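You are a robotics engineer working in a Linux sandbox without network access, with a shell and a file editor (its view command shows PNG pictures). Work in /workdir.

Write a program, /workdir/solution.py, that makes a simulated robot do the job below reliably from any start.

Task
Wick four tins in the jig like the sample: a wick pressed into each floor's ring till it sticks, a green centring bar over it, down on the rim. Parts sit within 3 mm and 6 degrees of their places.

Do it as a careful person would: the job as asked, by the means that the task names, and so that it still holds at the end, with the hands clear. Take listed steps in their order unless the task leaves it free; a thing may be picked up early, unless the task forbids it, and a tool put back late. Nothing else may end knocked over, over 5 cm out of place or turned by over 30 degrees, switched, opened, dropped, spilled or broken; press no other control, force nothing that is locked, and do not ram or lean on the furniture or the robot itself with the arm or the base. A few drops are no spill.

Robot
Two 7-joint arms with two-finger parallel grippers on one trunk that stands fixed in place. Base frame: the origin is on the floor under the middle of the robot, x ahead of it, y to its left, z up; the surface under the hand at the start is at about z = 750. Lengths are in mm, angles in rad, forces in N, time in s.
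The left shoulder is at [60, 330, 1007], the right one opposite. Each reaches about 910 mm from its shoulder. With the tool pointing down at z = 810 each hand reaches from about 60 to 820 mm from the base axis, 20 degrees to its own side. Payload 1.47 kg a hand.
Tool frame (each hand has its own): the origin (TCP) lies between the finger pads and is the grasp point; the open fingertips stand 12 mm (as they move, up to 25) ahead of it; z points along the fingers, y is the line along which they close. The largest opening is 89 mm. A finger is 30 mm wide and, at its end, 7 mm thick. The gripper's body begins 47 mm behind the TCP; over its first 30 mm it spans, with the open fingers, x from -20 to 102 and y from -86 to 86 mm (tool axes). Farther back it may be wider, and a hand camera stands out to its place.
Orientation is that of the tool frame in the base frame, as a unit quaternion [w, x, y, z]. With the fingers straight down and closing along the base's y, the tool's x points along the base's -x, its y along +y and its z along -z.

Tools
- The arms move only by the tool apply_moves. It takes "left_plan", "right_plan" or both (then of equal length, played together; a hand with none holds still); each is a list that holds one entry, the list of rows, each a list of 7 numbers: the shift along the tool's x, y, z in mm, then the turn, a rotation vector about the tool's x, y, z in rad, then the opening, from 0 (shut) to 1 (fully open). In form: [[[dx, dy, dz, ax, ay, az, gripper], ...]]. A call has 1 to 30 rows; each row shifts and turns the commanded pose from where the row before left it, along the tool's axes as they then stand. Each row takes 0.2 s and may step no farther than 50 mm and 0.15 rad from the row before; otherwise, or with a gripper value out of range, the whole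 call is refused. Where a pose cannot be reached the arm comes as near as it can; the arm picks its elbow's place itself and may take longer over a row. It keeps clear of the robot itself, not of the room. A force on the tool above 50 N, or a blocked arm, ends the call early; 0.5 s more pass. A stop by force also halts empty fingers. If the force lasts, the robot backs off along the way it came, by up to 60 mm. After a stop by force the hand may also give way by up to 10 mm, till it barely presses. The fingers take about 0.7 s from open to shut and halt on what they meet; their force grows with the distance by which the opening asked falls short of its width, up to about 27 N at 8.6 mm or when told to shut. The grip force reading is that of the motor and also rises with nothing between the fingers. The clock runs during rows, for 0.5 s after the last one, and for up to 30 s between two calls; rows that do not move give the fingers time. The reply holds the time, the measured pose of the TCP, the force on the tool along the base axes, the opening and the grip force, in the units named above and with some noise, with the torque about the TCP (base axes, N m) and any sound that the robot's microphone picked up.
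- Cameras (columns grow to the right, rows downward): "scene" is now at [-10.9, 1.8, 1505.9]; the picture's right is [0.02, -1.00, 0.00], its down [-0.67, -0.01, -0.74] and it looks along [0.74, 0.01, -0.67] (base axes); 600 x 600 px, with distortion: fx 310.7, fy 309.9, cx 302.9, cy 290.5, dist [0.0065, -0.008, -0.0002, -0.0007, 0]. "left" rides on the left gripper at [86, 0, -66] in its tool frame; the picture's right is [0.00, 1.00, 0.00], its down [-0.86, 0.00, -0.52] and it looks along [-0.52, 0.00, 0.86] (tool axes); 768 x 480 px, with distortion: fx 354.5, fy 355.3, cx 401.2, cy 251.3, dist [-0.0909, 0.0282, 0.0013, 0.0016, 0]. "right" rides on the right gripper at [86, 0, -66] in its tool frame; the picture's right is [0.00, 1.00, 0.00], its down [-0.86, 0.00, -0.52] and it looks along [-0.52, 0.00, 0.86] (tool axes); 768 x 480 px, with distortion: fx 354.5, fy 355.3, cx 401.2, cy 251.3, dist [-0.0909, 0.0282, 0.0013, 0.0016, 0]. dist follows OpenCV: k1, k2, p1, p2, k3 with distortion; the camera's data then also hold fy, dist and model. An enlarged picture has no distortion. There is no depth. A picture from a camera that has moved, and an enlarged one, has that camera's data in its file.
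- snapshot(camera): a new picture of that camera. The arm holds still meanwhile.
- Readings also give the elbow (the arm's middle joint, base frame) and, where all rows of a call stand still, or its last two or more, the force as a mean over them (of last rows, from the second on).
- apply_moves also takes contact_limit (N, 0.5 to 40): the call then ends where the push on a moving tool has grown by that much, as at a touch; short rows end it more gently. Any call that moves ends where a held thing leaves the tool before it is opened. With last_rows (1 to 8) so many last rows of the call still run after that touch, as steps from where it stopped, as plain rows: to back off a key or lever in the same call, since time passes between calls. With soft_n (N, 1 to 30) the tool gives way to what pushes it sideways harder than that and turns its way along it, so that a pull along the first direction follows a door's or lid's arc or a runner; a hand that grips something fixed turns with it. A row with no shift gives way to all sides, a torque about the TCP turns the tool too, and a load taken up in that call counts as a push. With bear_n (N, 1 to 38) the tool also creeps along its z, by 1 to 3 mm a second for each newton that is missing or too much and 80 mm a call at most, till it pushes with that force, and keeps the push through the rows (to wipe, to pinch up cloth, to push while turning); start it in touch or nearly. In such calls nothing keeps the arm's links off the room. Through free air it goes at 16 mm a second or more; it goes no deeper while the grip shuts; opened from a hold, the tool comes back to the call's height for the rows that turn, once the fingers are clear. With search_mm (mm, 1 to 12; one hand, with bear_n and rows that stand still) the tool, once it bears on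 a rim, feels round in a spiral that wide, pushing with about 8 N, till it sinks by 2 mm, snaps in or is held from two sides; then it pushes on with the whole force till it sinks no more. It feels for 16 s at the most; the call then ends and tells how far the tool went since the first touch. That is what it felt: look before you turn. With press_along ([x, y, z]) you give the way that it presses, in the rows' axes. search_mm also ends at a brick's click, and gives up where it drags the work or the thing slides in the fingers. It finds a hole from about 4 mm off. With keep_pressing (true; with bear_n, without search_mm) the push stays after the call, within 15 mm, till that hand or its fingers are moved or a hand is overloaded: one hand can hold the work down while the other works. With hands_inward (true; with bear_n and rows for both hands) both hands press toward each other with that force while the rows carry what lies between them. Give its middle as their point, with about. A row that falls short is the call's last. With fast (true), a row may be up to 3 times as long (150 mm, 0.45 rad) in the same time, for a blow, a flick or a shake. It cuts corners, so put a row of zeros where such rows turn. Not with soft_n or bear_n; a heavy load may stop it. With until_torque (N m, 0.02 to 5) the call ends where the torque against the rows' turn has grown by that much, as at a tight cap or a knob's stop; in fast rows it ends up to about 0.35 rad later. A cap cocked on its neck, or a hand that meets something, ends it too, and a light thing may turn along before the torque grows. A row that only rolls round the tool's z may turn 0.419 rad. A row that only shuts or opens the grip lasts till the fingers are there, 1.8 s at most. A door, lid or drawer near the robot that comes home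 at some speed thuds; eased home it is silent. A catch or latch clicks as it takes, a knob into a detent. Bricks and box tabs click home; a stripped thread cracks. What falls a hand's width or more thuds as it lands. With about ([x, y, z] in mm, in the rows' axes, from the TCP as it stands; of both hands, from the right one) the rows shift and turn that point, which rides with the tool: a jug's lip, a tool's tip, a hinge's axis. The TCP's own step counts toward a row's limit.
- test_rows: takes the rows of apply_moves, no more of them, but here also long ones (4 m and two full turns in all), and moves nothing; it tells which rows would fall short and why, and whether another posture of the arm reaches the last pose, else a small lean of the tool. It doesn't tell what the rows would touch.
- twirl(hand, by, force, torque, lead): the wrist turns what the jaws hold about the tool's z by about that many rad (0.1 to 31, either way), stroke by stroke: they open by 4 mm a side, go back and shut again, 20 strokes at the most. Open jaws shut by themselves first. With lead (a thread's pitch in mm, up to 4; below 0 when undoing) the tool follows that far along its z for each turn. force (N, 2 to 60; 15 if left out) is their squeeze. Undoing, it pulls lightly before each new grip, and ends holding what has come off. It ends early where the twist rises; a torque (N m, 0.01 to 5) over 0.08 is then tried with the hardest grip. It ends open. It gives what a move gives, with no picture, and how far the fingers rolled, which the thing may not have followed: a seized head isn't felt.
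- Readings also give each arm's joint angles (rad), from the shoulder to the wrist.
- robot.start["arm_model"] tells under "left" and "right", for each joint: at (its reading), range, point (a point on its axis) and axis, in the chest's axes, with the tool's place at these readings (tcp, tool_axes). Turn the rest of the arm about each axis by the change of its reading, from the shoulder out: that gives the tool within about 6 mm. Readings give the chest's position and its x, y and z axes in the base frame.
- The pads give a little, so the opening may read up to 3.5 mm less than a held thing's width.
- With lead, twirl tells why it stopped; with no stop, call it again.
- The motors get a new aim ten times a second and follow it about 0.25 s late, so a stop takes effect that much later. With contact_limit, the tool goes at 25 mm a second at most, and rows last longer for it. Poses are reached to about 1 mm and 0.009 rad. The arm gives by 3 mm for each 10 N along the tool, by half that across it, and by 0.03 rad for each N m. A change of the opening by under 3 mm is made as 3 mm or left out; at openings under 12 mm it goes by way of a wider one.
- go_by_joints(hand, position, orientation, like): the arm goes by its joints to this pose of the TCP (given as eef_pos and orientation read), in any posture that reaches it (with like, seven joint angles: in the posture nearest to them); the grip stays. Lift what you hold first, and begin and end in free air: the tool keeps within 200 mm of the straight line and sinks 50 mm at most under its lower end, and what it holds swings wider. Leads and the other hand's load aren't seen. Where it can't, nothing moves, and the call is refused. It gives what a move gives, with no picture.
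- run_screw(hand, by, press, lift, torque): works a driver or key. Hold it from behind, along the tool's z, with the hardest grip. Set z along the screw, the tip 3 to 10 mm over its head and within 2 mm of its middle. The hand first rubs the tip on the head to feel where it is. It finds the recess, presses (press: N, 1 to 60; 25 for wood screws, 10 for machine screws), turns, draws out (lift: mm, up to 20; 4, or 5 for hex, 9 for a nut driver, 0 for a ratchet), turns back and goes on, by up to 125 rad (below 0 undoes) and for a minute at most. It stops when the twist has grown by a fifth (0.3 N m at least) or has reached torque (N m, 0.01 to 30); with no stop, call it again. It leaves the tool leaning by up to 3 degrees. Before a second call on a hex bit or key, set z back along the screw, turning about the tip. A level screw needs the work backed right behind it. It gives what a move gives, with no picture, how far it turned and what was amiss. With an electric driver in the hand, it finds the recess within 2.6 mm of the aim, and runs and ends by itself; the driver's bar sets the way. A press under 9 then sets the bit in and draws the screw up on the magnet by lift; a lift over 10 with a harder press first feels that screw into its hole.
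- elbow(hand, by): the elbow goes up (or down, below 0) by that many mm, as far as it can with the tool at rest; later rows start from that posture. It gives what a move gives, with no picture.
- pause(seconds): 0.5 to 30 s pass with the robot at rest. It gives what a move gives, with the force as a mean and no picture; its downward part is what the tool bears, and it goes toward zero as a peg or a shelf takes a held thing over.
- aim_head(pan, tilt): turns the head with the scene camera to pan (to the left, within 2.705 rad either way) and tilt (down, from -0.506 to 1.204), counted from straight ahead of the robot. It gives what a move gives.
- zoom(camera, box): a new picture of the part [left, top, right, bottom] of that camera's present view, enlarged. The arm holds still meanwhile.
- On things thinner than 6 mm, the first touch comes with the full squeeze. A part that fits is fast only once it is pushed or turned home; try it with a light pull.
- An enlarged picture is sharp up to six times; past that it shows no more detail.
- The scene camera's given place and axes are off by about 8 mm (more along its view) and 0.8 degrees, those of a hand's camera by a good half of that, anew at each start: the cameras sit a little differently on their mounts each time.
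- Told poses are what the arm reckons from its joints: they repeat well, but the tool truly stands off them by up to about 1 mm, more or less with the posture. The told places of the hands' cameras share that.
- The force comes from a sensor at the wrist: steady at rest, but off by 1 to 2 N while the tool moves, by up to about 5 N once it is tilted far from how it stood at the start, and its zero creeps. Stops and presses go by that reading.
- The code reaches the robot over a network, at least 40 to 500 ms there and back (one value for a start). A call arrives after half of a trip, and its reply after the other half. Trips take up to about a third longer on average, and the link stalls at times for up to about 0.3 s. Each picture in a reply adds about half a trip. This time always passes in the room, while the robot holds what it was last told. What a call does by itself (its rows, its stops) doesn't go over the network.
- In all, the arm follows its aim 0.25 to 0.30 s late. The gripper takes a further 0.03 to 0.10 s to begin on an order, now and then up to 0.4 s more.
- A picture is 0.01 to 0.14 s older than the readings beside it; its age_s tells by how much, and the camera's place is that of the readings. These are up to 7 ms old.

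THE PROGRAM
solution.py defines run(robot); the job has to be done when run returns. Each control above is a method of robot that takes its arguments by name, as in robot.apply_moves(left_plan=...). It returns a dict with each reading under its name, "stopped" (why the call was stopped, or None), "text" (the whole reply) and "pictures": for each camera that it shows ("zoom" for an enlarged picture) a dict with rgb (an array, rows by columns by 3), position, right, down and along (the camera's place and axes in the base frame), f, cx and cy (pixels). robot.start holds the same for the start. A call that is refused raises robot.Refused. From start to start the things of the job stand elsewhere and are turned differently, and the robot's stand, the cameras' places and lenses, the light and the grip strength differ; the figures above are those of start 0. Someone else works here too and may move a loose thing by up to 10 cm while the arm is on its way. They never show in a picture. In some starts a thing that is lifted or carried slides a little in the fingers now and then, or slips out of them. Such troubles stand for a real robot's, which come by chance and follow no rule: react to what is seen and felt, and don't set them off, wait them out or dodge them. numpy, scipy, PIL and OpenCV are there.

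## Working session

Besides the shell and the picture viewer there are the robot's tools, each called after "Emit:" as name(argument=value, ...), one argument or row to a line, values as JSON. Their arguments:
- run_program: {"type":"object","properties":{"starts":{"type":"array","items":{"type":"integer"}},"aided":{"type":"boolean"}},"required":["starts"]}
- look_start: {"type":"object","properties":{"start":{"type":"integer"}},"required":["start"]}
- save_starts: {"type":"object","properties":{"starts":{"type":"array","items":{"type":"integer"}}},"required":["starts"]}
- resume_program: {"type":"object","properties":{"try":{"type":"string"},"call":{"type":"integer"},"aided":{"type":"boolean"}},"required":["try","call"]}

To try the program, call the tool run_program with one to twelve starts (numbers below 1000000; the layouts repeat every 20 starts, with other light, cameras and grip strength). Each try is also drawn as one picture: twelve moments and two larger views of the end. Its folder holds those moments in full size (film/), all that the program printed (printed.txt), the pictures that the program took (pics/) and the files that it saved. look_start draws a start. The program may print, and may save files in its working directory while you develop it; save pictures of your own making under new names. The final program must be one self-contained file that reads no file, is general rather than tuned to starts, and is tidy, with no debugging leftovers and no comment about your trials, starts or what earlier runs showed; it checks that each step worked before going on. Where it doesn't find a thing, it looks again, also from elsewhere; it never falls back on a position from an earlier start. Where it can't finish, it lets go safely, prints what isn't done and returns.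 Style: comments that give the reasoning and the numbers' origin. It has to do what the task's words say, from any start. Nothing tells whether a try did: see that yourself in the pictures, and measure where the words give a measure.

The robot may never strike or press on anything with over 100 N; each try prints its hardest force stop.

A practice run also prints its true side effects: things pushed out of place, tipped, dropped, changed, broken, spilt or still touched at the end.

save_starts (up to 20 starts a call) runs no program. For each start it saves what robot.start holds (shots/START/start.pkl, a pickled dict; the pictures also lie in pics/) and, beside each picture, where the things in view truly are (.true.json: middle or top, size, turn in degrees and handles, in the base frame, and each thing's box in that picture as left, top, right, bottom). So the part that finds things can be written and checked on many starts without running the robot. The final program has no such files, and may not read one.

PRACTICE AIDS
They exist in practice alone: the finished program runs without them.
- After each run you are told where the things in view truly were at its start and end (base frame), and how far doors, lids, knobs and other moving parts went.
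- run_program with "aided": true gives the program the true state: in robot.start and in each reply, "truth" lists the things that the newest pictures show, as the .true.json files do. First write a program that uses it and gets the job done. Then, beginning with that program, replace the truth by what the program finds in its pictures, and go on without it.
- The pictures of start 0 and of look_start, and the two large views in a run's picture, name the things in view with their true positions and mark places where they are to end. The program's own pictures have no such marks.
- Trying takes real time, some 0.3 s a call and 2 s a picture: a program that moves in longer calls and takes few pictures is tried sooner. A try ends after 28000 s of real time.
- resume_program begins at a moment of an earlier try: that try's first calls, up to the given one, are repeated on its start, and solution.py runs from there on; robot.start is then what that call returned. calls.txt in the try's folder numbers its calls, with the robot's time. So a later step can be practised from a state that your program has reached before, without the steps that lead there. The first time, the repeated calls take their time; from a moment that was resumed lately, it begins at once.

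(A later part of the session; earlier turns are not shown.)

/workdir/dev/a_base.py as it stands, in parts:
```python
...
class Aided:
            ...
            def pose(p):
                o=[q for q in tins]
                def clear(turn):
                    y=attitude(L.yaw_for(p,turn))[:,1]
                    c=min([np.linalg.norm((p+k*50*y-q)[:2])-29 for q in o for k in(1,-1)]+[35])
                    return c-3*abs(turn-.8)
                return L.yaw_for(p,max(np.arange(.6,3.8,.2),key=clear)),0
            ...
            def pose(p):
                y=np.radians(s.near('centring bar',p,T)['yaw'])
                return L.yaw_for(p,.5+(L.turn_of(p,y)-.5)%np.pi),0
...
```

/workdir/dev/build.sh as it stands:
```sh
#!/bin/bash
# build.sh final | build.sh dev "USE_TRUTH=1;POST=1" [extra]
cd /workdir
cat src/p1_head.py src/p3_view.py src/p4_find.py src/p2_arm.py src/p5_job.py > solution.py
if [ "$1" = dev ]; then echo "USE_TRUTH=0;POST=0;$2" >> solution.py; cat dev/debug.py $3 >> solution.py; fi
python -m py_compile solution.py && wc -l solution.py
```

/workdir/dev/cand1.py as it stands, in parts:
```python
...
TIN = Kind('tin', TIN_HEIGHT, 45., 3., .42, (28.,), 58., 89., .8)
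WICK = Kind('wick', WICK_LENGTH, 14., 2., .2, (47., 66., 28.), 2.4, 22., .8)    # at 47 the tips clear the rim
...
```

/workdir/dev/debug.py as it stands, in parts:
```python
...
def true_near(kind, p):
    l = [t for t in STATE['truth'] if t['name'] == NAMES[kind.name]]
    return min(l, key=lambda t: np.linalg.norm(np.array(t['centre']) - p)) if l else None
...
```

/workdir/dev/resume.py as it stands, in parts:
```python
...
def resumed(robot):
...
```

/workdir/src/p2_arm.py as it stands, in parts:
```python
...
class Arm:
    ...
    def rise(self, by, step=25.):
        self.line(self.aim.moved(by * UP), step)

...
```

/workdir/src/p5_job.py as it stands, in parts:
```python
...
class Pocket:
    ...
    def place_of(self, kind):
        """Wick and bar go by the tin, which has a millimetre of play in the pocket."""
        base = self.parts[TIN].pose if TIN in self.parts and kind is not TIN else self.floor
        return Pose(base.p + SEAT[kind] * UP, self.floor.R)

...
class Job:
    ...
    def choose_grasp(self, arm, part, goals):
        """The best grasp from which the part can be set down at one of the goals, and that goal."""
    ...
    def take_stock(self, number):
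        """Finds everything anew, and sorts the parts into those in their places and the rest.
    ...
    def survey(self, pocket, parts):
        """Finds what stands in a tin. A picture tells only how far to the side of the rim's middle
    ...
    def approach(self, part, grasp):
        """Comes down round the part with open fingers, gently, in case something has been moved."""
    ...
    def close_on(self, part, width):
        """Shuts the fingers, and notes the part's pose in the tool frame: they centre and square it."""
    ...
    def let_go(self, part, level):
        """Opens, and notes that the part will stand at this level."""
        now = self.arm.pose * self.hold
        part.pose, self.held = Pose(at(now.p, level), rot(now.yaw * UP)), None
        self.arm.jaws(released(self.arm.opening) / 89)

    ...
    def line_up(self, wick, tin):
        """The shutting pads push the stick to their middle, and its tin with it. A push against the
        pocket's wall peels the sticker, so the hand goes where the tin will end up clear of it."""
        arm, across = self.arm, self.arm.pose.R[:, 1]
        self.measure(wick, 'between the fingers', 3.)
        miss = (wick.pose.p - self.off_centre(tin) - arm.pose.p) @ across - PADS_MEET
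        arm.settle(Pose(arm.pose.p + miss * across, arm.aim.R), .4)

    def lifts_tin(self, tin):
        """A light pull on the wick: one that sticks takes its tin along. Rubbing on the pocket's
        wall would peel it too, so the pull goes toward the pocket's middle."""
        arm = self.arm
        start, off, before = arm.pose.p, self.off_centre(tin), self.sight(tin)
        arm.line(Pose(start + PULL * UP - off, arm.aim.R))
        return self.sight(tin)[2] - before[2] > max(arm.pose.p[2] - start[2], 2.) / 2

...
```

```bash
cd /workdir; f=runs/075_start1110/log.txt; sed -n '312,366p;731,761p' $f | cut -c1-200; sed -n '960,990p' $f | cut -c1-160; python - <<'E'
import json
for l in open('/workdir/runs/075_start1110/meta.jsonl'):
    m=json.loads(l)
    w=[t for t in m['truth'] if t['name'] in('tabbed wick','candle tin') and abs(t['centre'][0]-710)<8 and abs(t['centre'][1]-219)<8 or m['tag']=='pm' and t['name'] in('tabbed wick','candle tin') and t['centre'][2]>840]
    if any(t['name']=='tabbed wick' for t in w) and m['tag']!='scan': print(m['n'],m['tag'],[(t['name'][-4:],t['centre'],t['tilt'],t.get('turn',t.get('turned'))) for t in w])
E
```

```text
choose_grasp wick (0.1s): left [688.  -57.8 821.8] turn 0.38 lean 0.15 jaws 22.0 goal [710.9 220.1 764. ]
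    #245 l t=390.6 n=11 at=[687.9, -57.8, 876.4] F=[0.1, -0.2, 0.0] op=21.6 tl=[143, -16] M=[0.02, 0.03, 0.0] J=[ 0.3  1.2  1.   0.7 -1.   1.4 -2.5]  
    #246 PIC measure wick where it was
measure wick where it was (0.1s): [wick [691.  -58.1 757. ] tilt 0.0 err [ 1.  -0.1 -1. ] truetilt 0] x=[ 0.38  0.18 -0.  ] sup=0.68
    #247 l t=392.1 n=1 at=[689.7, -57.9, 863.0] F=[0.1, -0.1, 0.1] op=21.6 tl=[145, -18] M=[0.01, 0.02, 0.0] J=[ 0.3  1.2  1.   0.7 -1.   1.4 -2.5]  
    #248 l t=394.6 n=3 at=[688.5, -57.4, 820.9] F=[0.1, 0.0, 0.0] op=21.6 tl=[145, -16] M=[0.02, 0.04, 0.0] J=[ 0.2  1.3  1.   0.8 -1.1  1.3 -2.4] {'contact_limit': 5} 
    #249 PIC measure wick between the fingers
measure wick between the fingers (0.1s): [wick [687.4 -57.8 757. ] tilt 0.0 err [-2.6  0.2 -1. ] truetilt 0] x=[-3.63  0.27  0.  ] sup=0.50
    #250 l t=396.2 n=2 at=[685.4, -56.8, 820.9] F=[0.3, -0.3, 0.1] op=21.6 tl=[143, -16] M=[0.04, 0.05, 0.01] J=[ 0.2  1.3  1.   0.8 -1.1  1.3 -2.4]  
    #251 l t=397.4 n=2 at=[685.0, -56.9, 821.3] F=[0.1, -0.2, 0.1] op=21.6 tl=[143, -16] M=[0.03, 0.04, 0.0] J=[ 0.2  1.3  1.   0.8 -1.1  1.3 -2.4]  
approach wick (0.1s): 
    #252 l t=398.6 n=1 at=[684.6, -57.4, 821.2] F=[0.4, -0.1, 0.0] op=2.4 tl=[143, -16] M=[0.01, 0.07, 0.01] J=[ 0.2  1.3  1.   0.8 -1.1  1.3 -2.4]  
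    #254 l t=400.3 n=1 at=[684.5, -57.8, 834.4] F=[0.0, 0.0, 0.5] op=2.4 tl=[143, -16] M=[0.0, 0.02, 0.0] J=[ 0.2  1.3  1.   0.8 -1.1  1.3 -2.4]  
    #256 l t=404.4 n=14 at=[708.1, 217.9, 888.6] F=[0.2, 0.0, 0.1] op=2.4 tl=[121, 79] M=[0.0, 0.04, 0.01] J=[-0.5  0.9  1.1  1.4 -0.9  1.3 -2. ]  
    #257 PIC check_hold
check_hold (0.0s): [wick [710.4 219.9 827.3] tilt 0.3 err [-1.5 -1.3  2.3] truetilt 0] first 0.85 best 0.85
    #258 l t=406.0 n=2 at=[707.9, 217.9, 885.2] F=[0.0, -0.2, -0.1] op=2.4 tl=[124, 77] M=[0.04, 0.01, -0.01] J=[-0.5  0.9  1.1  1.4 -1.   1.3 -1.9]  
    #259 l t=407.2 n=2 at=[708.4, 217.9, 884.1] F=[-0.1, 0.1, -0.2] op=2.4 tl=[124, 77] M=[-0.01, 0.01, 0.0] J=[-0.5  0.9  1.1  1.4 -1.   1.3 -1.9]  
    #260 l t=412.5 n=22 at=[706.9, 218.7, 831.3] F=[0.1, -0.2, 0.1] op=2.4 tl=[124, 77] M=[0.04, 0.03, 0.01] J=[-0.5  1.   1.   1.4 -1.   1.2 -1.9] {'contact_limit': 3.0} 
lower (0.0s): over 1.6 [wick [709.3 220.6 770. ] tilt 0.2 err [-1.7 -0.5  2. ] truetilt 0] x=[ 0.12  0.19 -2.95  0.  ] sup=0.85
    #261 PIC measure tin in its pocket
measure tin in its pocket (0.1s): [tin [711.  220.1 761. ] tilt 0.0 err [ 1.   1.1 -1. ] truetilt 0] x=[0.08 0.08 0.  ] sup=0.91
    #262 l t=414.2 n=2 at=[707.6, 217.4, 828.9] F=[-0.1, -0.3, 1.5] op=2.4 tl=[124, 77] M=[-0.02, 0.06, 0.0] J=[-0.5  1.   1.   1.4 -1.   1.2 -1.9]  
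    #263 l t=415.4 n=2 at=[707.5, 218.4, 827.7] F=[-0.2, -0.6, 0.4] op=2.4 tl=[124, 76] M=[-0.04, 0.09, 0.01] J=[-0.5  1.   1.   1.4 -1.   1.2 -1.9]  
    #264 l t=416.8 n=2 at=[708.3, 218.1, 828.2] F=[-0.4, -0.4, 1.6] op=2.4 tl=[126, 76] M=[-0.01, 0.07, 0.0] J=[-0.5  1.   1.   1.4 -1.   1.2 -1.9]  
    #265 l t=418.0 n=2 at=[708.0, 217.9, 827.8] F=[-0.4, -0.9, 1.4] op=2.4 tl=[124, 76] M=[-0.04, 0.08, 0.0] J=[-0.5  1.   1.   1.4 -1.   1.2 -1.9]  
    #266 l t=419.1 n=2 at=[708.1, 217.8, 827.8] F=[-0.7, -0.9, 1.8] op=2.4 tl=[124, 76] M=[0.01, 0.12, 0.0] J=[-0.5  1.   1.   1.4 -1.   1.2 -1.9]  
    #267 l t=420.4 n=2 at=[708.0, 218.2, 827.7] F=[-1.2, -1.0, 2.1] op=2.4 tl=[124, 76] M=[0.03, 0.18, 0.01] J=[-0.5  1.   1.   1.4 -1.   1.2 -1.9]  
    #268 l t=421.7 n=2 at=[708.2, 218.3, 827.8] F=[-0.9, -0.6, 2.1] op=2.4 tl=[124, 74] M=[0.01, 0.11, 0.01] J=[-0.5  1.   1.   1.4 -1.   1.2 -1.9]  
    #269 l t=424.1 n=8 at=[708.2, 218.2, 827.8] F=[-0.6, -0.3, 2.5] op=2.4 tl=[124, 76] M=[-0.01, 0.1, 0.0] J=[-0.5  1.   1.   1.4 -1.   1.2 -1.9] {'bear_n': 1.8} 
press F [-0.6, -0.3, 2.5] idle -0.2 over [-0.1  0.  -2.6] [wick [710.7 220.  766.5] tilt 0.1 err [-1.4 -1.1  1.5] truetilt 0]
    #270 l t=425.2 n=1 at=[709.0, 218.4, 827.2] F=[0.3, -0.1, -0.1] op=16.1 tl=[124, 76] M=[0.02, 0.07, 0.01] J=[-0.5  1.   1.   1.4 -1.   1.2 -1.9]  
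    #271 PIC measure wick between the fingers
measure wick between the fingers (0.0s): [wick [710.6 220.1 764. ] tilt 0.0 err [-1.4 -0.9 -1. ] truetilt 0] x=[-0.07  0.11  0.  ] sup=1.00
    #272 PIC measure tin in its pocket
measure tin in its pocket (0.0s): [tin [712.2 221.2 761. ] tilt 0.0 err [ 1.2  1.2 -1. ] truetilt 0] x=[1.23 1.   0.  ] sup=0.89
off_centre tin (0.1s): [-1.6, 0.1] sup=0.93
    #273 l t=427.4 n=1 at=[709.0, 218.5, 827.1] F=[0.3, -0.1, -0.1] op=2.4 tl=[124, 76] M=[0.01, 0.07, 0.0] J=[-0.5  1.   1.   1.4 -1.   1.2 -1.9]  
    #274 PIC measure tin in its pocket
measure tin in its pocket (0.0s): [tin [712.2 221.1 761. ] tilt 0.0 err [ 1.2  1.1 -1. ] truetilt 0] x=[ 0.05 -0.06  0.  ] sup=0.89
off_centre tin (0.1s): [-1.5, 0.1] sup=0.96
    #275 PIC sight tin
sight tin (0.0s): x=[ 0.1   0.1  -0.14] sup=0.94
    #276 l t=429.2 n=1 at=[707.8, 218.4, 830.3] F=[0.1, -0.1, -0.1] op=2.4 tl=[125, 78] M=[0.03, 0.04, 0.0] J=[-0.5  1.   1.   1.4 -1.   1.2 -1.9]  
    #277 PIC sight tin
sight tin (0.0s): x=[-0.79 -0.27  2.97] sup=0.94
lifts_tin tin (0.1s): +
    #278 l t=430.9 n=1 at=[707.9, 218.2, 830.3] F=[0.3, -0.1, 0.0] op=16.1 tl=[124, 76] M=[0.02, 0.06, 0.0] J=[-0.5  1.   1.   1.4 -1.   1.2 -1.9]  
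    #279 l t=432.3 n=3 at=[707.7, 217.6, 880.7] F=[0.1, 0.1, -0.1] op=16.1 tl=[124, 76] M=[0.0, 0.02, 0.0] J=[-0.5  0.9  1.   1.4 -0.9  1.2 -1.9]  
    #281 l t=433.9 n=2 at=[712.3, 220.4, 894.1] F=[0.4, 0.0, 0.3] op=16.1 tl=[-3, 3] M=[0.0, 0.08, 0.0] J=[-0.4  1.   1.   1.1 -0.8  1.4 -2. ]  
    #282 PIC survey
    #284 l t=437.4 n=10 at=[711.2, 220.8, 894.1] F=[0.0, 0.0, 0.2] op=16.1 tl=[-3, 2] M=[0.01, 0.01, -0.01] J=[-0.3  0.9  0.9  1.1 -0.7  1.3 -0.7]  
    #285 PIC survey
survey (0.1s): stick [1.64, 0.51] sup=1.00
set_wick (1.0s): 
set_bar (1.1s): 
choose_grasp wick (0.3s): left [712.2 221.3 848. ] turn 0.86 lean 0.00 jaws 22.0 goal [710.8 221.  764. ]
    #588 l t=881.0 n=5 at=[711.2, 220.0, 897.5] F=[1.1, -0.2, 0.4] op=21.6 tl=[-4, -6] M=[0.02, 0.16, 0.0] J=[-0.4  1.   1.1  1.1 -0.8  1.4 -1.9]  
    #589 PIC measure wick where it was
measure wick where it was (0.0s): [wick [712.6 220.8 764. ] tilt 0.0 err [ 0.6 -0.2 -1. ] truetilt 0] x=[ 0.39 -0.42  0.  ] sup=1.00
    #590 l t=882.5 n=1 at=[712.5, 221.1, 883.5] F=[0.4, 0.2, 0.0] op=21.6 tl=[1, -2] M=[-0.01, 0.06, 0.0] J=[-0.4  1.   1.   1.1 -0.8  1.4 -1.9]  
    #591 l t=884.7 n=2 at=[712.6, 221.0, 847.9] F=[0.4, 0.3, 0.3] op=21.6 tl=[-1, -3] M=[-0.03, 0.05, 0.01] J=[-0.4  1.1  1.   1.2 -0.9  1.3 -1.9] {'contact_limit': 5} 
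approach wick (0.1s):  |1
    #592 PIC measure wick between the fingers
measure wick between the fingers (0.0s): [wick [712.3 221.2 764. ] tilt 0.0 err [ 0.3  0.2 -1. ] truetilt 0] x=[-0.31  0.33  0.  ] sup=1.00
    #593 PIC measure tin in its pocket
measure tin in its pocket (0.0s): [tin [711.4 220.3 761. ] tilt 0.0 err [ 1.4  0.3 -1. ] truetilt 0] x=[ 0.65 -0.7  -0.  ] sup=0.89
off_centre tin (0.0s): [-0.5, 0.1] sup=1.00
    #594 l t=887.0 n=1 at=[712.7, 221.0, 848.2] F=[0.4, 0.3, 0.3] op=2.4 tl=[1, -2] M=[-0.02, 0.05, 0.01] J=[-0.4  1.1  1.   1.2 -0.9  1.3 -1.9]  
    #595 PIC measure tin in its pocket
measure tin in its pocket (0.0s): [tin [711.7 220.1 761. ] tilt 0.0 err [ 0.7  0.1 -1. ] truetilt 0] x=[ 0.32 -0.22 -0.  ] sup=0.75
off_centre tin (0.1s): [-0.6, -0.3] sup=1.00
    #596 PIC sight tin
sight tin (0.0s): x=[ 0.39  0.59 -1.25] sup=0.88
    #597 l t=889.0 n=1 at=[712.8, 220.8, 851.2] F=[0.5, 0.1, -0.3] op=2.4 tl=[1, -2] M=[0.0, 0.07, 0.01] J=[-0.4  1.1  1.   1.2 -0.9  1.3 -1.9]  
    #598 PIC sight tin
sight tin (0.0s): x=[0.37 0.61 1.66] sup=0.86
lifts_tin tin (0.1s): +
    #599 l t=890.6 n=1 at=[712.8, 220.9, 851.0] F=[0.5, 0.1, 0.1] op=16.1 tl=[-1, -3] M=[0.01, 0.07, 0.01] J=[-0.4  1.1  1.   1.2 -0.9  1.3 -1.9]  
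    #600 l t=892.2 n=3 at=[712.6, 220.8, 901.0] F=[0.6, 0.0, 0.0] op=16.1 tl=[-1, -4] M=[0.02, 0.1, 0.0] J=[-0.4  1.   1.1  1.1 -0.8  1.4 -1.9]  
    #602 l t=893.5 n=1 at=[711.7, 220.6, 894.0] F=[0.5, 0.3, 0.2] op=16.1 tl=[-1, -3] M=[-0.03, 0.09, 0.01] J=[-0.4  1.   1.1  1.1 -0.8  1.4 -2. ]  
    #603 PIC survey
    #605 l t=897.8 n=10 at=[711.7, 220.6, 893.0] F=[0.4, 0.2, 0.0] op=16.1 tl=[1, -3] M=[-0.02, 0.07, 0.0] J=[-0.3  0.9  0.9  1.2 -0.7  1.3 -0.7]  
    #606 PIC survey
survey (0.1s): FINAL 1 hole-stick [-1.2, 0.5] hole-tin [-0.4, -1.4] tin [-0.2, -0.8] dz -0.5 tilt 13,-31 stick [0.6, -1.4]
set_wick (0.8s): 
    #767 l t=1150.7 n=14 at=[708.8, 220.4, 906.7] F=[0.4, 0.0, 0.0] op=58.0 tl=[3, 0] M=[0.01, 0.05, 0.0] J=[ 0.1  0.7  0.   1.2 -0.   1.2 -1.4]  
    #768 l t=1152.8 n=6 at=[709.4, 220.6, 822.9] F=[0.4, 0.7, -0.5] op=58.0 tl=[3, 0] M=[-0.09, 0.04, 0.0] J=[ 0.1  0.8  0.   1.3 -0.   1.  -1.4]  
    #769 l t=1154.1 n=2 at=[709.5, 220.5, 823.2] F=[0.1, 0.4, -0.2] op=58.0 tl=[3, 0] M=[-0.02, 0.01, 0.0] J=[ 0.1  0.8  0.   1.3 -0.   1.  -1.4]  
    #770 l t=1155.3 n=2 at=[710.5, 220.5, 823.0] F=[0.2, 0.3, -0.3] op=58.0 tl=[3, 0] M=[-0.02, 0.02, 0.0] J=[ 0.1  0.8  0.   1.3 -0.   1.1 -1.4]  
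    #771 l t=1157.5 n=7 at=[710.3, 220.5, 807.3] F=[0.0, 0.3, 0.9] op=58.0 tl=[3, 0] M=[0.0, 0.04, 0.0] J=[ 0.1  0.8  0.   1.3 -0.   1.  -1.4] {'contact_limit':
lower (0.0s): over 0.6 [wick [710.4 220.2 761.1] tilt 0.2 err [-0.7  1.1 -3.9] truetilt 0] x=[-0.28 -1.05 -0.57 -0.08  0.03  0.  ] sup=0.38
    #772 l t=1158.7 n=1 at=[710.0, 220.5, 807.0] F=[0.3, 0.1, 0.3] op=66.5 tl=[0, 0] M=[0.0, 0.04, 0.0] J=[ 0.1  0.8  0.   1.3 -0.   1.  -1.4]  
    #773 l t=1160.3 n=4 at=[709.8, 220.4, 878.9] F=[-0.1, 0.4, -0.1] op=66.8 tl=[1, -1] M=[-0.02, -0.02, 0.0] J=[ 0.1  0.7  0.1  1.2 -0.   1.2 -1.4]  
    #775 l t=1162.8 n=3 at=[614.8, 219.3, 879.1] F=[0.3, 0.2, 0.1] op=66.8 tl=[0, 0] M=[-0.01, 0.04, 0.0] J=[ 0.2  0.4  0.   1.8 -0.   1.  -1.3]  
    #776 l t=1164.4 n=4 at=[615.9, 219.0, 807.6] F=[0.3, 0.4, 0.5] op=66.8 tl=[-3, 0] M=[-0.04, 0.03, 0.01] J=[ 0.2  0.5  0.   1.8 -0.   0.8 -1.3]  
    #777 l t=1165.6 n=2 at=[615.6, 219.0, 807.5] F=[0.4, 0.4, 0.5] op=66.5 tl=[0, 0] M=[-0.03, 0.05, 0.01] J=[ 0.2  0.5  0.   1.8 -0.   0.8 -1.3]  
    #778 l t=1166.8 n=2 at=[615.7, 219.0, 807.5] F=[0.1, 0.5, 0.4] op=66.5 tl=[0, 0] M=[-0.05, 0.02, 0.0] J=[ 0.2  0.5  0.   1.8 -0.   0.8 -1.3]  
    #779 l t=1168.1 n=2 at=[614.6, 219.0, 807.1] F=[0.2, -0.1, 0.3] op=66.5 tl=[0, 0] M=[0.03, 0.02, 0.01] J=[ 0.2  0.5  0.   1.8 -0.   0.8 -1.3]  
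    #780 l t=1169.8 n=1 at=[614.9, 219.0, 807.5] F=[0.1, 0.4, 2.6] op=58.0 tl=[-3, 0] M=[-0.03, 0.09, 0.01] J=[ 0.2  0.5  0.   1.8 -0.   0.8 -1.3]  
    #781 l t=1172.0 n=7 at=[614.5, 218.9, 906.7] F=[0.1, 0.2, -0.6] op=58.0 tl=[-3, 0] M=[-0.01, 0.02, 0.0] J=[ 0.1  0.4  0.1  1.7 -0.   1.  -1.3]  
    #782 l t=1174.4 n=8 at=[501.2, 241.7, 906.9] F=[0.2, 0.1, -0.1] op=58.0 tl=[-3, 0] M=[0.02, 0.04, 0.01] J=[ 0.1  0.   0.1  2.2  0.   0.9 -1.4]  
    #783 l t=1178.4 n=12 at=[500.9, 241.4, 906.8] F=[0.3, 0.3, -0.3] op=58.0 tl=[4, -481] M=[-0.01, 0.03, -0.01] J=[ 0.   0.  -0.   2.3  0.6  1.  -2. ]  
    #784 PIC pm
    #785 l t=1179.9 n=1 at=[501.1, 241.3, 906.7] F=[0.3, 0.2, 0.3] op=58.0 tl=[1, -539] M=[0.05, 0.03, -0.02] J=[ 0.   0.  -0.1  2.2  0.7  1.  -2. ]  
    #786 PIC pm
    #787 l t=1181.3 n=1 at=[501.1, 241.3, 906.7] F=[0.3, 0.3, 0.1] op=58.0 tl=[4, -600] M=[0.02, 0.03, -0.03] J=[-0.   0.1 -0.1  2.2  0.8  1.  -2.1]  
    #788 PIC pm
    #789 l t=1184.9 n=12 at=[500.8, 241.6, 907.3] F=[0.3, 0.1, -0.2] op=58.0 tl=[6, 3] M=[0.02, 0.03, 0.01] J=[ 0.1  0.   0.1  2.2 -0.   0.9 -1.4]  
    #790 l t=1188.1 n=12 at=[500.9, 241.8, 907.0] F=[0.0, -0.1, -0.3] op=58.0 tl=[-7, 484] M=[0.03, -0.01, 0.01] J=[ 0.3  0.2  0.1  2.1 -0.5  1.2 -0.9]  
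    #791 PIC pm
    #792 l t=1189.6 n=1 at=[501.1, 241.7, 906.5] F=[0.3, -0.1, -0.3] op=58.0 tl=[-10, 539] M=[0.01, 0.03, 0.03] J=[ 0.3  0.2  0.2  2.  -0.6  1.3 -0.8]  
    #793 PIC pm
    #794 l t=1191.0 n=1 at=[500.9, 241.3, 906.4] F=[0.1, 0.0, -0.3] op=58.0 tl=[-8, 596] M=[0.03, -0.01, 0.02] J=[ 0.3  0.2  0.2  2.  -0.6  1.3 -0.8]  
    #795 PIC pm
    #796 l t=1194.7 n=12 at=[500.6, 242.3, 906.9] F=[0.1, 0.2, -0.3] op=58.0 tl=[-3, 0] M=[-0.01, 0.01, 0.01] J=[ 0.1  0.   0.1  2.2  0.   0.9 -1.4]  
    #797 l t=1197.3 n=8 at=[615.8, 219.0, 907.8] F=[0.3, 0.1, 0.1] op=58.0 tl=[-1, -1] M=[0.0, 0.04, 0.0] J=[ 0.1  0.4  0.1  1.7 -0.   1.  -1.3]  
257 check_hold [('wick', [712.0, 221.0, 863.0], 0, None), (' tin', [710.0, 219.0, 783.0], 0, None)]
261 measure tin in its pocket [('wick', [711.0, 221.0, 806.0], 0, None), (' tin', [710.0, 219.0, 783.0], 0, None)]
271 measure wick between the fingers [('wick', [712.0, 221.0, 803.0], 0, None), (' tin', [711.0, 220.0, 783.0], 0, None)]
272 measure tin in its pocket [('wick', [712.0, 221.0, 803.0], 0, None), (' tin', [711.0, 220.0, 783.0], 0, None)]
274 measure tin in its pocket [('wick', [712.0, 221.0, 803.0], 0, None), (' tin', [711.0, 220.0, 783.0], 0, None)]
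275 sight tin [('wick', [712.0, 221.0, 803.0], 0, None), (' tin', [711.0, 220.0, 783.0], 0, None)]
277 sight tin [('wick', [711.0, 221.0, 806.0], 0, None), (' tin', [710.0, 220.0, 786.0], 0, None)]
282 survey [('wick', [712.0, 221.0, 803.0], 0, None), (' tin', [710.0, 220.0, 783.0], 0, None)]
285 survey [('wick', [712.0, 221.0, 803.0], 0, None), (' tin', [710.0, 220.0, 783.0], 0, None)]
288 measure wick where it was [('wick', [712.0, 221.0, 803.0], 0, None), (' tin', [710.0, 220.0, 783.0], 0, None)]
291 measure wick between the fingers [('wick', [712.0, 221.0, 803.0], 0, None), (' tin', [710.0, 220.0, 783.0], 0, None)]
297 check_hold [('wick', [712.0, 221.0, 803.0], 0, None), (' tin', [710.0, 220.0, 783.0], 0, None)]
299 measure tin in its pocket [('wick', [712.0, 221.0, 803.0], 0, None), (' tin', [710.0, 220.0, 783.0], 0, None)]
310 measure wick between the fingers [('wick', [712.0, 221.0, 803.0], 0, None), (' tin', [710.0, 220.0, 783.0], 0, None)]
311 measure tin in its pocket [('wick', [712.0, 221.0, 803.0], 0, None), (' tin', [710.0, 220.0, 783.0], 0, None)]
315 measure tin in its pocket [('wick', [712.0, 221.0, 803.0], 0, None), (' tin', [710.0, 220.0, 783.0], 0, None)]
316 sight tin [('wick', [712.0, 221.0, 803.0], 0, None), (' tin', [710.0, 220.0, 783.0], 0, None)]
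318 sight tin [('wick', [712.0, 221.0, 803.0], 0, None), (' tin', [710.0, 220.0, 783.0], 0, None)]
323 survey [('wick', [712.0, 221.0, 803.0], 0, None), (' tin', [710.0, 220.0, 783.0], 0, None)]
326 survey [('wick', [712.0, 221.0, 803.0], 0, None), (' tin', [710.0, 220.0, 783.0], 0, None)]
329 measure wick where it was [('wick', [712.0, 221.0, 803.0], 0, None), (' tin', [710.0, 220.0, 783.0], 0, None)]
332 measure wick between the fingers [('wick', [712.0, 221.0, 803.0], 0, None), (' tin', [710.0, 220.0, 783.0], 0, None)]
339 check_hold [('wick', [712.0, 221.0, 803.0], 0, None), (' tin', [710.0, 220.0, 783.0], 0, None)]
341 measure tin in its pocket [('wick', [712.0, 221.0, 803.0], 0, None), (' tin', [710.0, 220.0, 783.0], 0, None)]
350 measure wick between the fingers [('wick', [712.0, 221.0, 803.0], 0, None), (' tin', [710.0, 220.0, 783.0], 0, None)]
351 measure tin in its pocket [('wick', [712.0, 221.0, 803.0], 0, None), (' tin', [710.0, 220.0, 783.0], 0, None)]
353 measure tin in its pocket [('wick', [712.0, 221.0, 803.0], 0, None), (' tin', [710.0, 220.0, 783.0], 0, None)]
354 sight tin [('wick', [712.0, 221.0, 803.0], 0, None), (' tin', [710.0, 220.0, 783.0], 0, None)]
356 sight tin [('wick', [712.0, 221.0, 803.0], 0, None), (' tin', [710.0, 220.0, 783.0], 0, None)]
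361 survey [('wick', [712.0, 221.0, 803.0], 0, None), (' tin', [710.0, 220.0, 783.0], 0, None)]
364 survey [('wick', [712.0, 221.0, 803.0], 0, None), (' tin', [710.0, 220.0, 783.0], 0, None)]
367 measure wick where it was [('wick', [712.0, 221.0, 803.0], 0, None), (' tin', [710.0, 220.0, 783.0], 0, None)]
370 measure wick between the fingers [('wick', [712.0, 221.0, 803.0], 0, None), (' tin', [710.0, 220.0, 783.0], 0, None)]
376 check_hold [('wick', [712.0, 221.0, 803.0], 0, None), (' tin', [710.0, 220.0, 783.0], 0, None)]
381 measure tin in its pocket [('wick', [712.0, 221.0, 803.0], 0, None), (' tin', [710.0, 220.0, 783.0], 0, None)]
387 measure wick between the fingers [('wick', [712.0, 221.0, 803.0], 0, None), (' tin', [710.0, 220.0, 783.0], 0, None)]
388 measure tin in its pocket [('wick', [712.0, 221.0, 803.0], 0, None), (' tin', [710.0, 220.0, 783.0], 0, None)]
390 measure tin in its pocket [('wick', [712.0, 221.0, 803.0], 0, None), (' tin', [710.0, 220.0, 783.0], 0, None)]
391 sight tin [('wick', [712.0, 221.0, 803.0], 0, None), (' tin', [710.0, 220.0, 783.0], 0, None)]
393 sight tin [('wick', [712.0, 221.0, 803.0], 0, None), (' tin', [710.0, 220.0, 783.0], 0, None)]
398 survey [('wick', [712.0, 221.0, 803.0], 0, None), (' tin', [710.0, 220.0, 783.0], 0, None)]
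401 survey [('wick', [712.0, 221.0, 803.0], 0, None), (' tin', [710.0, 220.0, 783.0], 0, None)]
404 measure bar where it was [('wick', [712.0, 221.0, 803.0], 0, None), (' tin', [710.0, 220.0, 783.0], 0, None)]
407 measure bar between the fingers [('wick', [712.0, 221.0, 803.0], 0, None), (' tin', [710.0, 220.0, 783.0], 0, None)]
413 check_hold [('wick', [712.0, 221.0, 803.0], 0, None), (' tin', [710.0, 220.0, 783.0], 0, None)]
415 sight tin [('wick', [712.0, 221.0, 803.0], 0, None), (' tin', [710.0, 220.0, 783.0], 0, None)]
427 survey [('wick', [712.0, 221.0, 803.0], 0, None), (' tin', [710.0, 220.0, 783.0], 0, None)]
430 survey [('wick', [712.0, 221.0, 803.0], 0, None), (' tin', [710.0, 220.0, 783.0], 0, None)]
433 measure bar where it was [('wick', [712.0, 221.0, 803.0], 0, None), (' tin', [710.0, 220.0, 783.0], 0, None)]
436 measure bar between the fingers [('wick', [712.0, 221.0, 803.0], 0, None), (' tin', [710.0, 220.0, 783.0], 0, None)]
445 check_hold [('wick', [712.0, 221.0, 803.0], 0, None), (' tin', [710.0, 220.0, 783.0], 0, None)]
450 sight tin [('wick', [712.0, 221.0, 803.0], 0, None), (' tin', [710.0, 220.0, 783.0], 0, None)]
462 survey [('wick', [712.0, 221.0, 803.0], 0, None), (' tin', [710.0, 220.0, 783.0], 0, None)]
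465 survey [('wick', [712.0, 221.0, 803.0], 0, None), (' tin', [710.0, 220.0, 783.0], 0, None)]
468 measure bar where it was [('wick', [712.0, 221.0, 803.0], 0, None), (' tin', [710.0, 220.0, 783.0], 0, None)]
471 measure bar between the fingers [('wick', [712.0, 221.0, 803.0], 0, None), (' tin', [710.0, 220.0, 783.0], 0, None)]
477 check_hold [('wick', [712.0, 221.0, 803.0], 0, None), (' tin', [710.0, 220.0, 783.0], 0, None)]
482 sight tin [('wick', [712.0, 221.0, 803.0], 0, None), (' tin', [710.0, 220.0, 783.0], 0, None)]
493 survey [('wick', [712.0, 221.0, 803.0], 0, None), (' tin', [710.0, 220.0, 783.0], 0, None)]
496 survey [('wick', [712.0, 221.0, 803.0], 0, None), (' tin', [710.0, 220.0, 783.0], 0, None)]
501 measure bar where it was [('wick', [712.0, 221.0, 803.0], 0, None), (' tin', [710.0, 220.0, 783.0], 0, None)]
504 measure bar between the fingers [('wick', [712.0, 221.0, 803.0], 0, None), (' tin', [710.0, 220.0, 783.0], 0, None)]
540 measure bar where it was [('wick', [712.0, 221.0, 803.0], 0, None), (' tin', [710.0, 220.0, 783.0], 0, None)]
543 measure bar between the fingers [('wick', [712.0, 221.0, 803.0], 0, None), (' tin', [710.0, 220.0, 783.0], 0, None)]
559 measure bar where it was [('wick', [712.0, 221.0, 803.0], 0, None), (' tin', [710.0, 220.0, 783.0], 0, None)]
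562 measure bar between the fingers [('wick', [712.0, 221.0, 803.0], 0, None), (' tin', [710.0, 220.0, 783.0], 0, None)]
568 check_hold [('wick', [712.0, 221.0, 803.0], 0, None), (' tin', [710.0, 220.0, 783.0], 0, None)]
571 sight tin [('wick', [712.0, 221.0, 803.0], 0, None), (' tin', [710.0, 220.0, 783.0], 0, None)]
583 survey [('wick', [712.0, 221.0, 803.0], 0, None), (' tin', [710.0, 220.0, 783.0], 0, None)]
586 survey [('wick', [712.0, 221.0, 803.0], 0, None), (' tin', [710.0, 220.0, 783.0], 0, None)]
589 measure wick where it was [('wick', [712.0, 221.0, 803.0], 0, None), (' tin', [710.0, 220.0, 783.0], 0, None)]
592 measure wick between the fingers [('wick', [712.0, 221.0, 803.0], 0, None), (' tin', [710.0, 220.0, 783.0], 0, None)]
593 measure tin in its pocket [('wick', [712.0, 221.0, 803.0], 0, None), (' tin', [710.0, 220.0, 783.0], 0, None)]
595 measure tin in its pocket [('wick', [712.0, 220.0, 803.0], 0, None), (' tin', [711.0, 220.0, 783.0], 0, None)]
596 sight tin [('wick', [712.0, 220.0, 803.0], 0, None), (' tin', [711.0, 220.0, 783.0], 0, None)]
598 sight tin [('wick', [712.0, 220.0, 806.0], 0, None), (' tin', [711.0, 220.0, 786.0], 0, None)]
603 survey [('wick', [712.0, 221.0, 803.0], 0, None), (' tin', [711.0, 220.0, 783.0], 0, None)]
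606 survey [('wick', [712.0, 221.0, 803.0], 0, None), (' tin', [711.0, 220.0, 783.0], 0, None)]
609 measure wick where it was [('wick', [712.0, 221.0, 803.0], 0, None), (' tin', [711.0, 220.0, 783.0], 0, None)]
612 measure wick between the fingers [('wick', [712.0, 221.0, 803.0], 0, None), (' tin', [711.0, 220.0, 783.0], 0, None)]
613 measure tin in its pocket [('wick', [712.0, 221.0, 803.0], 0, None), (' tin', [711.0, 220.0, 783.0], 0, None)]
615 measure tin in its pocket [('wick', [712.0, 221.0, 803.0], 0, None), (' tin', [711.0, 220.0, 783.0], 0, None)]
616 sight tin [('wick', [712.0, 221.0, 803.0], 0, None), (' tin', [711.0, 220.0, 783.0], 0, None)]
618 sight tin [('wick', [712.0, 221.0, 803.0], 0, None), (' tin', [711.0, 220.0, 783.0], 0, None)]
623 survey [('wick', [712.0, 221.0, 803.0], 0, None), (' tin', [711.0, 220.0, 783.0], 0, None)]
626 survey [('wick', [712.0, 221.0, 803.0], 0, None), (' tin', [711.0, 220.0, 783.0], 0, None)]
629 measure wick where it was [('wick', [712.0, 221.0, 803.0], 0, None), (' tin', [711.0, 220.0, 783.0], 0, None)]
632 measure wick between the fingers [('wick', [712.0, 221.0, 803.0], 0, None), (' tin', [711.0, 220.0, 783.0], 0, None)]
633 measure tin in its pocket [('wick', [712.0, 221.0, 803.0], 0, None), (' tin', [711.0, 220.0, 783.0], 0, None)]
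635 measure tin in its pocket [('wick', [712.0, 221.0, 803.0], 0, None), (' tin', [711.0, 220.0, 783.0], 0, None)]
636 sight tin [('wick', [712.0, 221.0, 803.0], 0, None), (' tin', [711.0, 220.0, 783.0], 0, None)]
638 sight tin [('wick', [712.0, 221.0, 803.0], 0, None), (' tin', [711.0, 220.0, 783.0], 0, None)]
640 find_tab [('wick', [712.0, 221.0, 803.0], 0, None), (' tin', [711.0, 220.0, 783.0], 0, None)]
642 measure tin in its pocket [('wick', [712.0, 221.0, 803.0], 0, None), (' tin', [711.0, 220.0, 783.0], 0, None)]
646 measure wick between the fingers [('wick', [712.0, 221.0, 803.0], 0, None), (' tin', [711.0, 220.0, 783.0], 0, None)]
647 measure tin in its pocket [('wick', [712.0, 221.0, 803.0], 0, None), (' tin', [711.0, 220.0, 783.0], 0, None)]
651 measure tin in its pocket [('wick', [712.0, 221.0, 803.0], 0, None), (' tin', [711.0, 220.0, 783.0], 0, None)]
652 sight tin [('wick', [712.0, 221.0, 803.0], 0, None), (' tin', [711.0, 220.0, 783.0], 0, None)]
654 sight tin [('wick', [712.0, 221.0, 803.0], 0, None), (' tin', [711.0, 220.0, 783.0], 0, None)]
659 survey [('wick', [712.0, 221.0, 803.0], 0, None), (' tin', [711.0, 220.0, 783.0], 0, None)]
662 survey [('wick', [712.0, 221.0, 803.0], 0, None), (' tin', [711.0, 220.0, 783.0], 0, None)]
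698 measure wick where it was [('wick', [712.0, 221.0, 803.0], 0, None), (' tin', [711.0, 220.0, 783.0], 0, None)]
701 measure wick between the fingers [('wick', [712.0, 221.0, 803.0], 0, None), (' tin', [711.0, 220.0, 783.0], 0, None)]
702 measure tin in its pocket [('wick', [712.0, 221.0, 803.0], 0, None), (' tin', [711.0, 220.0, 783.0], 0, None)]
705 measure tin in its pocket [('wick', [712.0, 221.0, 803.0], 0, None), (' tin', [711.0, 220.0, 783.0], 0, None)]
706 sight tin [('wick', [712.0, 221.0, 803.0], 0, None), (' tin', [711.0, 220.0, 783.0], 0, None)]
708 sight tin [('wick', [712.0, 221.0, 803.0], 0, None), (' tin', [711.0, 220.0, 783.0], 0, None)]
713 survey [('wick', [712.0, 221.0, 803.0], 0, None), (' tin', [711.0, 220.0, 783.0], 0, None)]
716 survey [('wick', [712.0, 221.0, 803.0], 0, None), (' tin', [711.0, 220.0, 783.0], 0, None)]
754 pm [('wick', [504.0, 254.0, 904.0], 29, None), (' tin', [503.0, 244.0, 886.0], 29, None)]
756 pm [('wick', [504.0, 253.0, 904.0], 32, None), (' tin', [503.0, 242.0, 887.0], 32, None)]
758 pm [('wick', [503.0, 252.0, 905.0], 37, None), (' tin', [502.0, 240.0, 889.0], 37, None)]
761 pm [('wick', [503.0, 255.0, 903.0], 31, None), (' tin', [502.0, 266.0, 885.0], 29, None)]
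763 pm [('wick', [503.0, 255.0, 902.0], 36, None), (' tin', [502.0, 268.0, 886.0], 33, None)]
765 pm [('wick', [503.0, 256.0, 902.0], 39, None), (' tin', [502.0, 269.0, 886.0], 37, None)]
784 pm [('wick', [710.0, 219.0, 803.0], 0, None), (' tin', [710.0, 219.0, 783.0], 0, None), ('wick', [501.0, 240.0, 903.0], 29, None), (' tin', [501.0, 230.0, 886.0], 28, None)]
786 pm [('wick', [710.0, 219.0, 803.0], 0, None), (' tin', [710.0, 219.0, 783.0], 0, None), ('wick', [501.0, 240.0, 903.0], 33, None), (' tin', [501.0, 229.0, 886.0], 33, None)]
788 pm [('wick', [710.0, 219.0, 803.0], 0, None), (' tin', [710.0, 219.0, 783.0], 0, None), ('wick', [501.0, 239.0, 903.0], 37, None), (' tin', [501.0, 227.0, 887.0], 37, None)]
791 pm [('wick', [710.0, 219.0, 803.0], 0, None), (' tin', [710.0, 219.0, 783.0], 0, None), ('wick', [501.0, 244.0, 903.0], 29, None), (' tin', [501.0, 253.0, 886.0], 29, None)]
793 pm [('wick', [710.0, 219.0, 803.0], 0, None), (' tin', [710.0, 219.0, 783.0], 0, None), ('wick', [501.0, 243.0, 903.0], 33, None), (' tin', [501.0, 254.0, 886.0], 33, None)]
795 pm [('wick', [710.0, 219.0, 803.0], 0, None), (' tin', [710.0, 219.0, 783.0], 0, None), ('wick', [501.0, 244.0, 903.0], 37, None), (' tin', [501.0, 256.0, 887.0], 37, None)]
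812 pm [(' tin', [489.0, 182.0, 887.0], 29, None), ('wick', [710.0, 219.0, 803.0], 0, None), (' tin', [710.0, 219.0, 783.0], 0, None), ('wick', [489.0, 192.0, 905.0], 29, None)]
814 pm [(' tin', [489.0, 181.0, 888.0], 32, None), ('wick', [710.0, 219.0, 803.0], 0, None), (' tin', [710.0, 219.0, 783.0], 0, None), ('wick', [489.0, 192.0, 905.0], 32, None)]
816 pm [(' tin', [489.0, 181.0, 889.0], 37, None), ('wick', [710.0, 219.0, 803.0], 0, None), (' tin', [710.0, 219.0, 783.0], 0, None), ('wick', [489.0, 192.0, 905.0], 37, None)]
819 pm [(' tin', [490.0, 204.0, 885.0], 29, None), ('wick', [710.0, 219.0, 803.0], 0, None), (' tin', [710.0, 219.0, 783.0], 0, None), ('wick', [490.0, 194.0, 903.0], 29, None)]
821 pm [(' tin', [489.0, 206.0, 886.0], 33, None), ('wick', [710.0, 219.0, 803.0], 0, None), (' tin', [710.0, 219.0, 783.0], 0, None), ('wick', [490.0, 195.0, 903.0], 33, None)]
823 pm [(' tin', [490.0, 208.0, 887.0], 37, None), ('wick', [710.0, 219.0, 803.0], 0, None), (' tin', [710.0, 219.0, 783.0], 0, None), ('wick', [490.0, 196.0, 903.0], 37, None)]
841 pm [('wick', [710.0, 219.0, 803.0], 0, None), (' tin', [709.0, 219.0, 783.0], 0, None), (' tin', [482.0, 163.0, 887.0], 29, None), ('wick', [482.0, 172.0, 905.0], 29, None)]
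843 pm [('wick', [710.0, 219.0, 803.0], 0, None), (' tin', [709.0, 219.0, 783.0], 0, None), (' tin', [482.0, 161.0, 888.0], 33, None), ('wick', [481.0, 172.0, 905.0], 33, None)]
845 pm [('wick', [710.0, 219.0, 803.0], 0, None), (' tin', [709.0, 219.0, 783.0], 0, None), (' tin', [482.0, 160.0, 889.0], 37, None), ('wick', [482.0, 171.0, 905.0], 37, None)]
848 pm [('wick', [710.0, 219.0, 803.0], 0, None), (' tin', [709.0, 219.0, 783.0], 0, None), (' tin', [481.0, 185.0, 885.0], 29, None), ('wick', [481.0, 175.0, 902.0], 29, None)]
850 pm [('wick', [710.0, 219.0, 803.0], 0, None), (' tin', [709.0, 219.0, 783.0], 0, None), (' tin', [481.0, 186.0, 885.0], 33, None), ('wick', [481.0, 175.0, 902.0], 33, None)]
852 pm [('wick', [710.0, 219.0, 803.0], 0, None), (' tin', [709.0, 219.0, 783.0], 0, None), (' tin', [481.0, 187.0, 886.0], 37, None), ('wick', [481.0, 175.0, 902.0], 37, None)]
```

```bash
cd /workdir; cat dev/resume.py | head -60; f=runs/075_start1110/log.txt; sed -n '930,956p' $f | cut -c1-170; tail -n +740 runs/075_start1110/calls.txt | head -12 | tr '\n' ';'; grep -n "^find_and_cal" $f
```

```text
"""python dev/resume.py RUN N > header: state of the last picture at or before call N"""
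import json,sys
ms=[json.loads(l) for l in open(f'/workdir/runs/{sys.argv[1]}/meta.jsonl')]
m=[m for m in ms if m['n']<=int(sys.argv[2]) and m['side']=='left'][-1]; r=[m for m in ms if m['side']=='right'][-1]
print('META =',{k:m[k] for k in ('fix','jig','hold')}|{'rfix':r['fix']})
print('''
def resumed(robot):
    spy = Spy(robot); spy.start = dict(robot.start)
    spy.start['pictures'] = {s: robot.snapshot(camera=s)['pictures'][s] for s in ('right', 'left')}
    job = Job(spy); STATE['job'] = job; job.arm = job.left
    job.left.fix, job.right.fix = np.array(META['fix']), np.array(META['rfix'])
    job.table = META['jig'][2] - JIG_TOP; job.place_jig(Pose(META['jig'][:3], rot(META['jig'][3] * UP)))
    job.hold = Pose(META['hold'][:3], rot(META['hold'][3:])); job.left.grip = 0.
    for k in job.pockets: k.parts[TIN] = Part(TIN, k.floor)
    return job, min(job.pockets, key=lambda k: apart(k.floor.p, job.left.pose.p))
''')

import re
log=open(f'/workdir/runs/{sys.argv[1]}/log.txt').read()
blk=log[log.index('  loose '):]; blk=blk[:blk.index('  seated')]
first=[(k,[float(v) for v in p.split()]) for k,p in re.findall(r'\[(tin|wick|bar) \[([^\]]*)\]',blk)]
try: first=eval(re.search(r'^FIRST (.*)$',log,re.M).group(1))
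except AttributeError: pass
print('FIRST =',first)
print("""
def run(robot):
    job, _ = resumed(robot); LOG('FIRST', FIRST)
    job.first_places = [Part({k.name: k for k in ORDER}[n], Pose(p)) for n, p in FIRST]
    for k in job.pockets: k.pressed = k.tested = True; k.parts = {}
    job.left.grip = job.left.opening / 89 if job.left.opening > 1 else 0.
    job.free_hand()
    finish(job)
""")
    #745 l t=1079.8 n=5 at=[628.7, -153.8, 938.0] F=[0.1, 0.2, 0.0] op=0.0 tl=[389, -337] M=[-0.02, 0.02, -0.03] J=[ 0.8  0.6 -0.1  1.4  0.1  0.5 -0.1]  
    #746 PIC scan
scan (0.3s): 
follow_jig (0.2s): True [663.5 172.4 771. ] yaw 0.006 x=[ 0.07  0.06 -0.  ] sup=0.81
take_stock (31.6s): 
  loose 
  seated [tin [711.1 220.6 761. ] tilt 0.0 err [ 0.1  0.6 -1. ] truetilt 0] 0.98 [wick [712.5 220.9 764. ] tilt 0.0 err [ 0.5 -0.1 -1. ] truetilt 0] 0.87 [bar [712.2 219.
         [tin [614.7 219.6 761. ] tilt 0.0 err [-0.3  0.6 -1. ] truetilt 0] 0.95 [wick [615.4 219.  764. ] tilt 0.0 err [ 0.4 -0.  -1. ] truetilt 0] 0.87 [bar [615.8 218.
         [tin [711.2 125.1 761. ] tilt 0.0 err [ 0.2  1.1 -1. ] truetilt 0] 0.99 [wick [711.8 124.  764. ] tilt 0.0 err [ 0.8  0.  -1. ] truetilt 0] 0.78 [bar [711.1 124.
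         [tin [615.5 125.1 761. ] tilt 0.0 err [ 0.5  1.1 -1. ] truetilt 0] 1.03 [wick [615.3 124.4 764. ] tilt 0.0 err [ 0.3  0.4 -1. ] truetilt 0] 0.88 [bar [616.3 125.
END ['[tin [711.1 220.6 761. ] tilt 0.0 err [ 0.1  0.6 -1. ] truetilt 0]', '[wick [712.5 220.9 764. ] tilt 0.0 err [ 0.5 -0.1 -1. ] truetilt 0]', '[bar [712.2 219.7 797. 
    #748 l t=1116.1 n=23 at=[710.8, 221.2, 879.6] F=[0.3, 0.2, 0.3] op=67.2 tl=[-1, -1] M=[0.0, 0.04, 0.01] J=[ 0.1  0.8  0.   1.2 -0.   1.2 -1.4]  
    #749 l t=1117.9 n=4 at=[711.5, 221.0, 807.5] F=[0.2, 0.4, 0.5] op=67.2 tl=[-1, -1] M=[-0.04, 0.02, 0.01] J=[ 0.1  0.8  0.   1.3 -0.   1.  -1.4]  
    #750 l t=1119.6 n=1 at=[711.3, 221.0, 807.2] F=[0.1, 0.4, 0.4] op=58.0 tl=[0, -3] M=[-0.04, 0.0, 0.01] J=[ 0.1  0.8  0.   1.3 -0.   1.  -1.4]  
    #751 l t=1121.8 n=7 at=[710.3, 221.4, 907.2] F=[0.1, 0.3, -0.3] op=58.0 tl=[-1, -1] M=[-0.02, 0.01, 0.0] J=[ 0.1  0.7  0.   1.2 -0.   1.2 -1.4]  
    #752 l t=1125.6 n=15 at=[502.4, 256.3, 906.2] F=[-0.2, 0.3, 0.0] op=58.0 tl=[-1, -1] M=[-0.01, -0.01, 0.0] J=[ 0.1  0.   0.   2.2  0.   0.9 -1.4]  
    #753 l t=1129.0 n=12 at=[502.8, 256.3, 906.6] F=[0.0, 0.4, 0.1] op=58.0 tl=[16, -481] M=[0.0, 0.01, 0.0] J=[ 0.   0.  -0.1  2.3  0.6  1.  -2. ]  
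    #754 PIC pm
    #755 l t=1130.5 n=1 at=[503.0, 255.6, 907.1] F=[0.3, 0.4, 0.3] op=58.0 tl=[12, -538] M=[0.02, 0.03, -0.02] J=[ 0.   0.  -0.1  2.2  0.7  1.  -2. ]  
    #756 PIC pm
    #757 l t=1132.8 n=1 at=[502.4, 254.3, 907.6] F=[0.3, 0.3, 0.0] op=58.0 tl=[16, -596] M=[0.02, 0.03, -0.02] J=[ 0.   0.1 -0.1  2.2  0.8  1.1 -2.1]  
    #758 PIC pm
    #759 l t=1137.2 n=12 at=[502.7, 255.8, 907.1] F=[0.1, 0.2, -0.2] op=58.0 tl=[3, 0] M=[0.0, 0.0, 0.0] J=[ 0.1  0.   0.   2.2 -0.   0.9 -1.4]  
    #760 l t=1140.4 n=12 at=[502.6, 256.0, 907.9] F=[0.2, 0.0, -0.2] op=58.0 tl=[-11, 478] M=[0.02, 0.02, 0.03] J=[ 0.3  0.1  0.1  2.1 -0.5  1.2 -0.9]  
    #761 PIC pm
    #762 l t=1141.8 n=1 at=[502.7, 256.5, 907.6] F=[0.0, 0.1, -0.5] op=58.0 tl=[-14, 542] M=[0.02, 0.0, 0.01] J=[ 0.3  0.2  0.1  2.  -0.6  1.2 -0.9]  
    #763 PIC pm
740 1074.6 s snapshot;741 1075.0 s test_rows;742 1077.2 s apply_moves;743 1077.4 s snapshot;744 1077.9 s test_rows;745 1079.8 s apply_moves;746 1080.1 s snapshot;747 1110.5 s test_rows;748 1116.1 s apply_moves;749 1117.9 s apply_moves;750 1119.6 s apply_moves;751 1121.8 s apply_moves;35:find_and_calibrate (2.9s): [663.6 171.8 771. ] yaw 0.010 fix [  5.9  -5.3 -10.5] [ 3.5 -7.5  3.2] right [ 7.1  0.4 -9.2] [ 1.6 -4.8  6.3] sup=0.87
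```

```bash
cd /workdir; python dev/resume.py 075_start1110 746 > /tmp/hdr.py; cat >> /tmp/hdr.py <<'E'

def run(robot):
    job, _ = resumed(robot)
    for k in job.pockets: k.pressed = k.tested = True; k.parts = {}
    job.take_stock(3)
    pocket = job.pockets[0]; wick = pocket.parts[WICK]
    job.survey(pocket, pocket.parts)
    grasp = job.choose_grasp(job.left, wick, [pocket.place_of(WICK)])[0]
    job.approach(wick, grasp)
    job.line_up(wick, pocket.parts[TIN]); job.close_on(wick, WICK.width)
    print('pull', job.lifts_tin(pocket.parts[TIN]), true_near(TIN, job.left.pose.p)['centre'], true_near(WICK, job.left.pose.p)['centre'])
    job.let_go(wick, pocket.place_of(WICK).p[2]); job.left.rise(50)
E
dev/build.sh dev "" /tmp/hdr.py
```

```text
1902 solution.py
```

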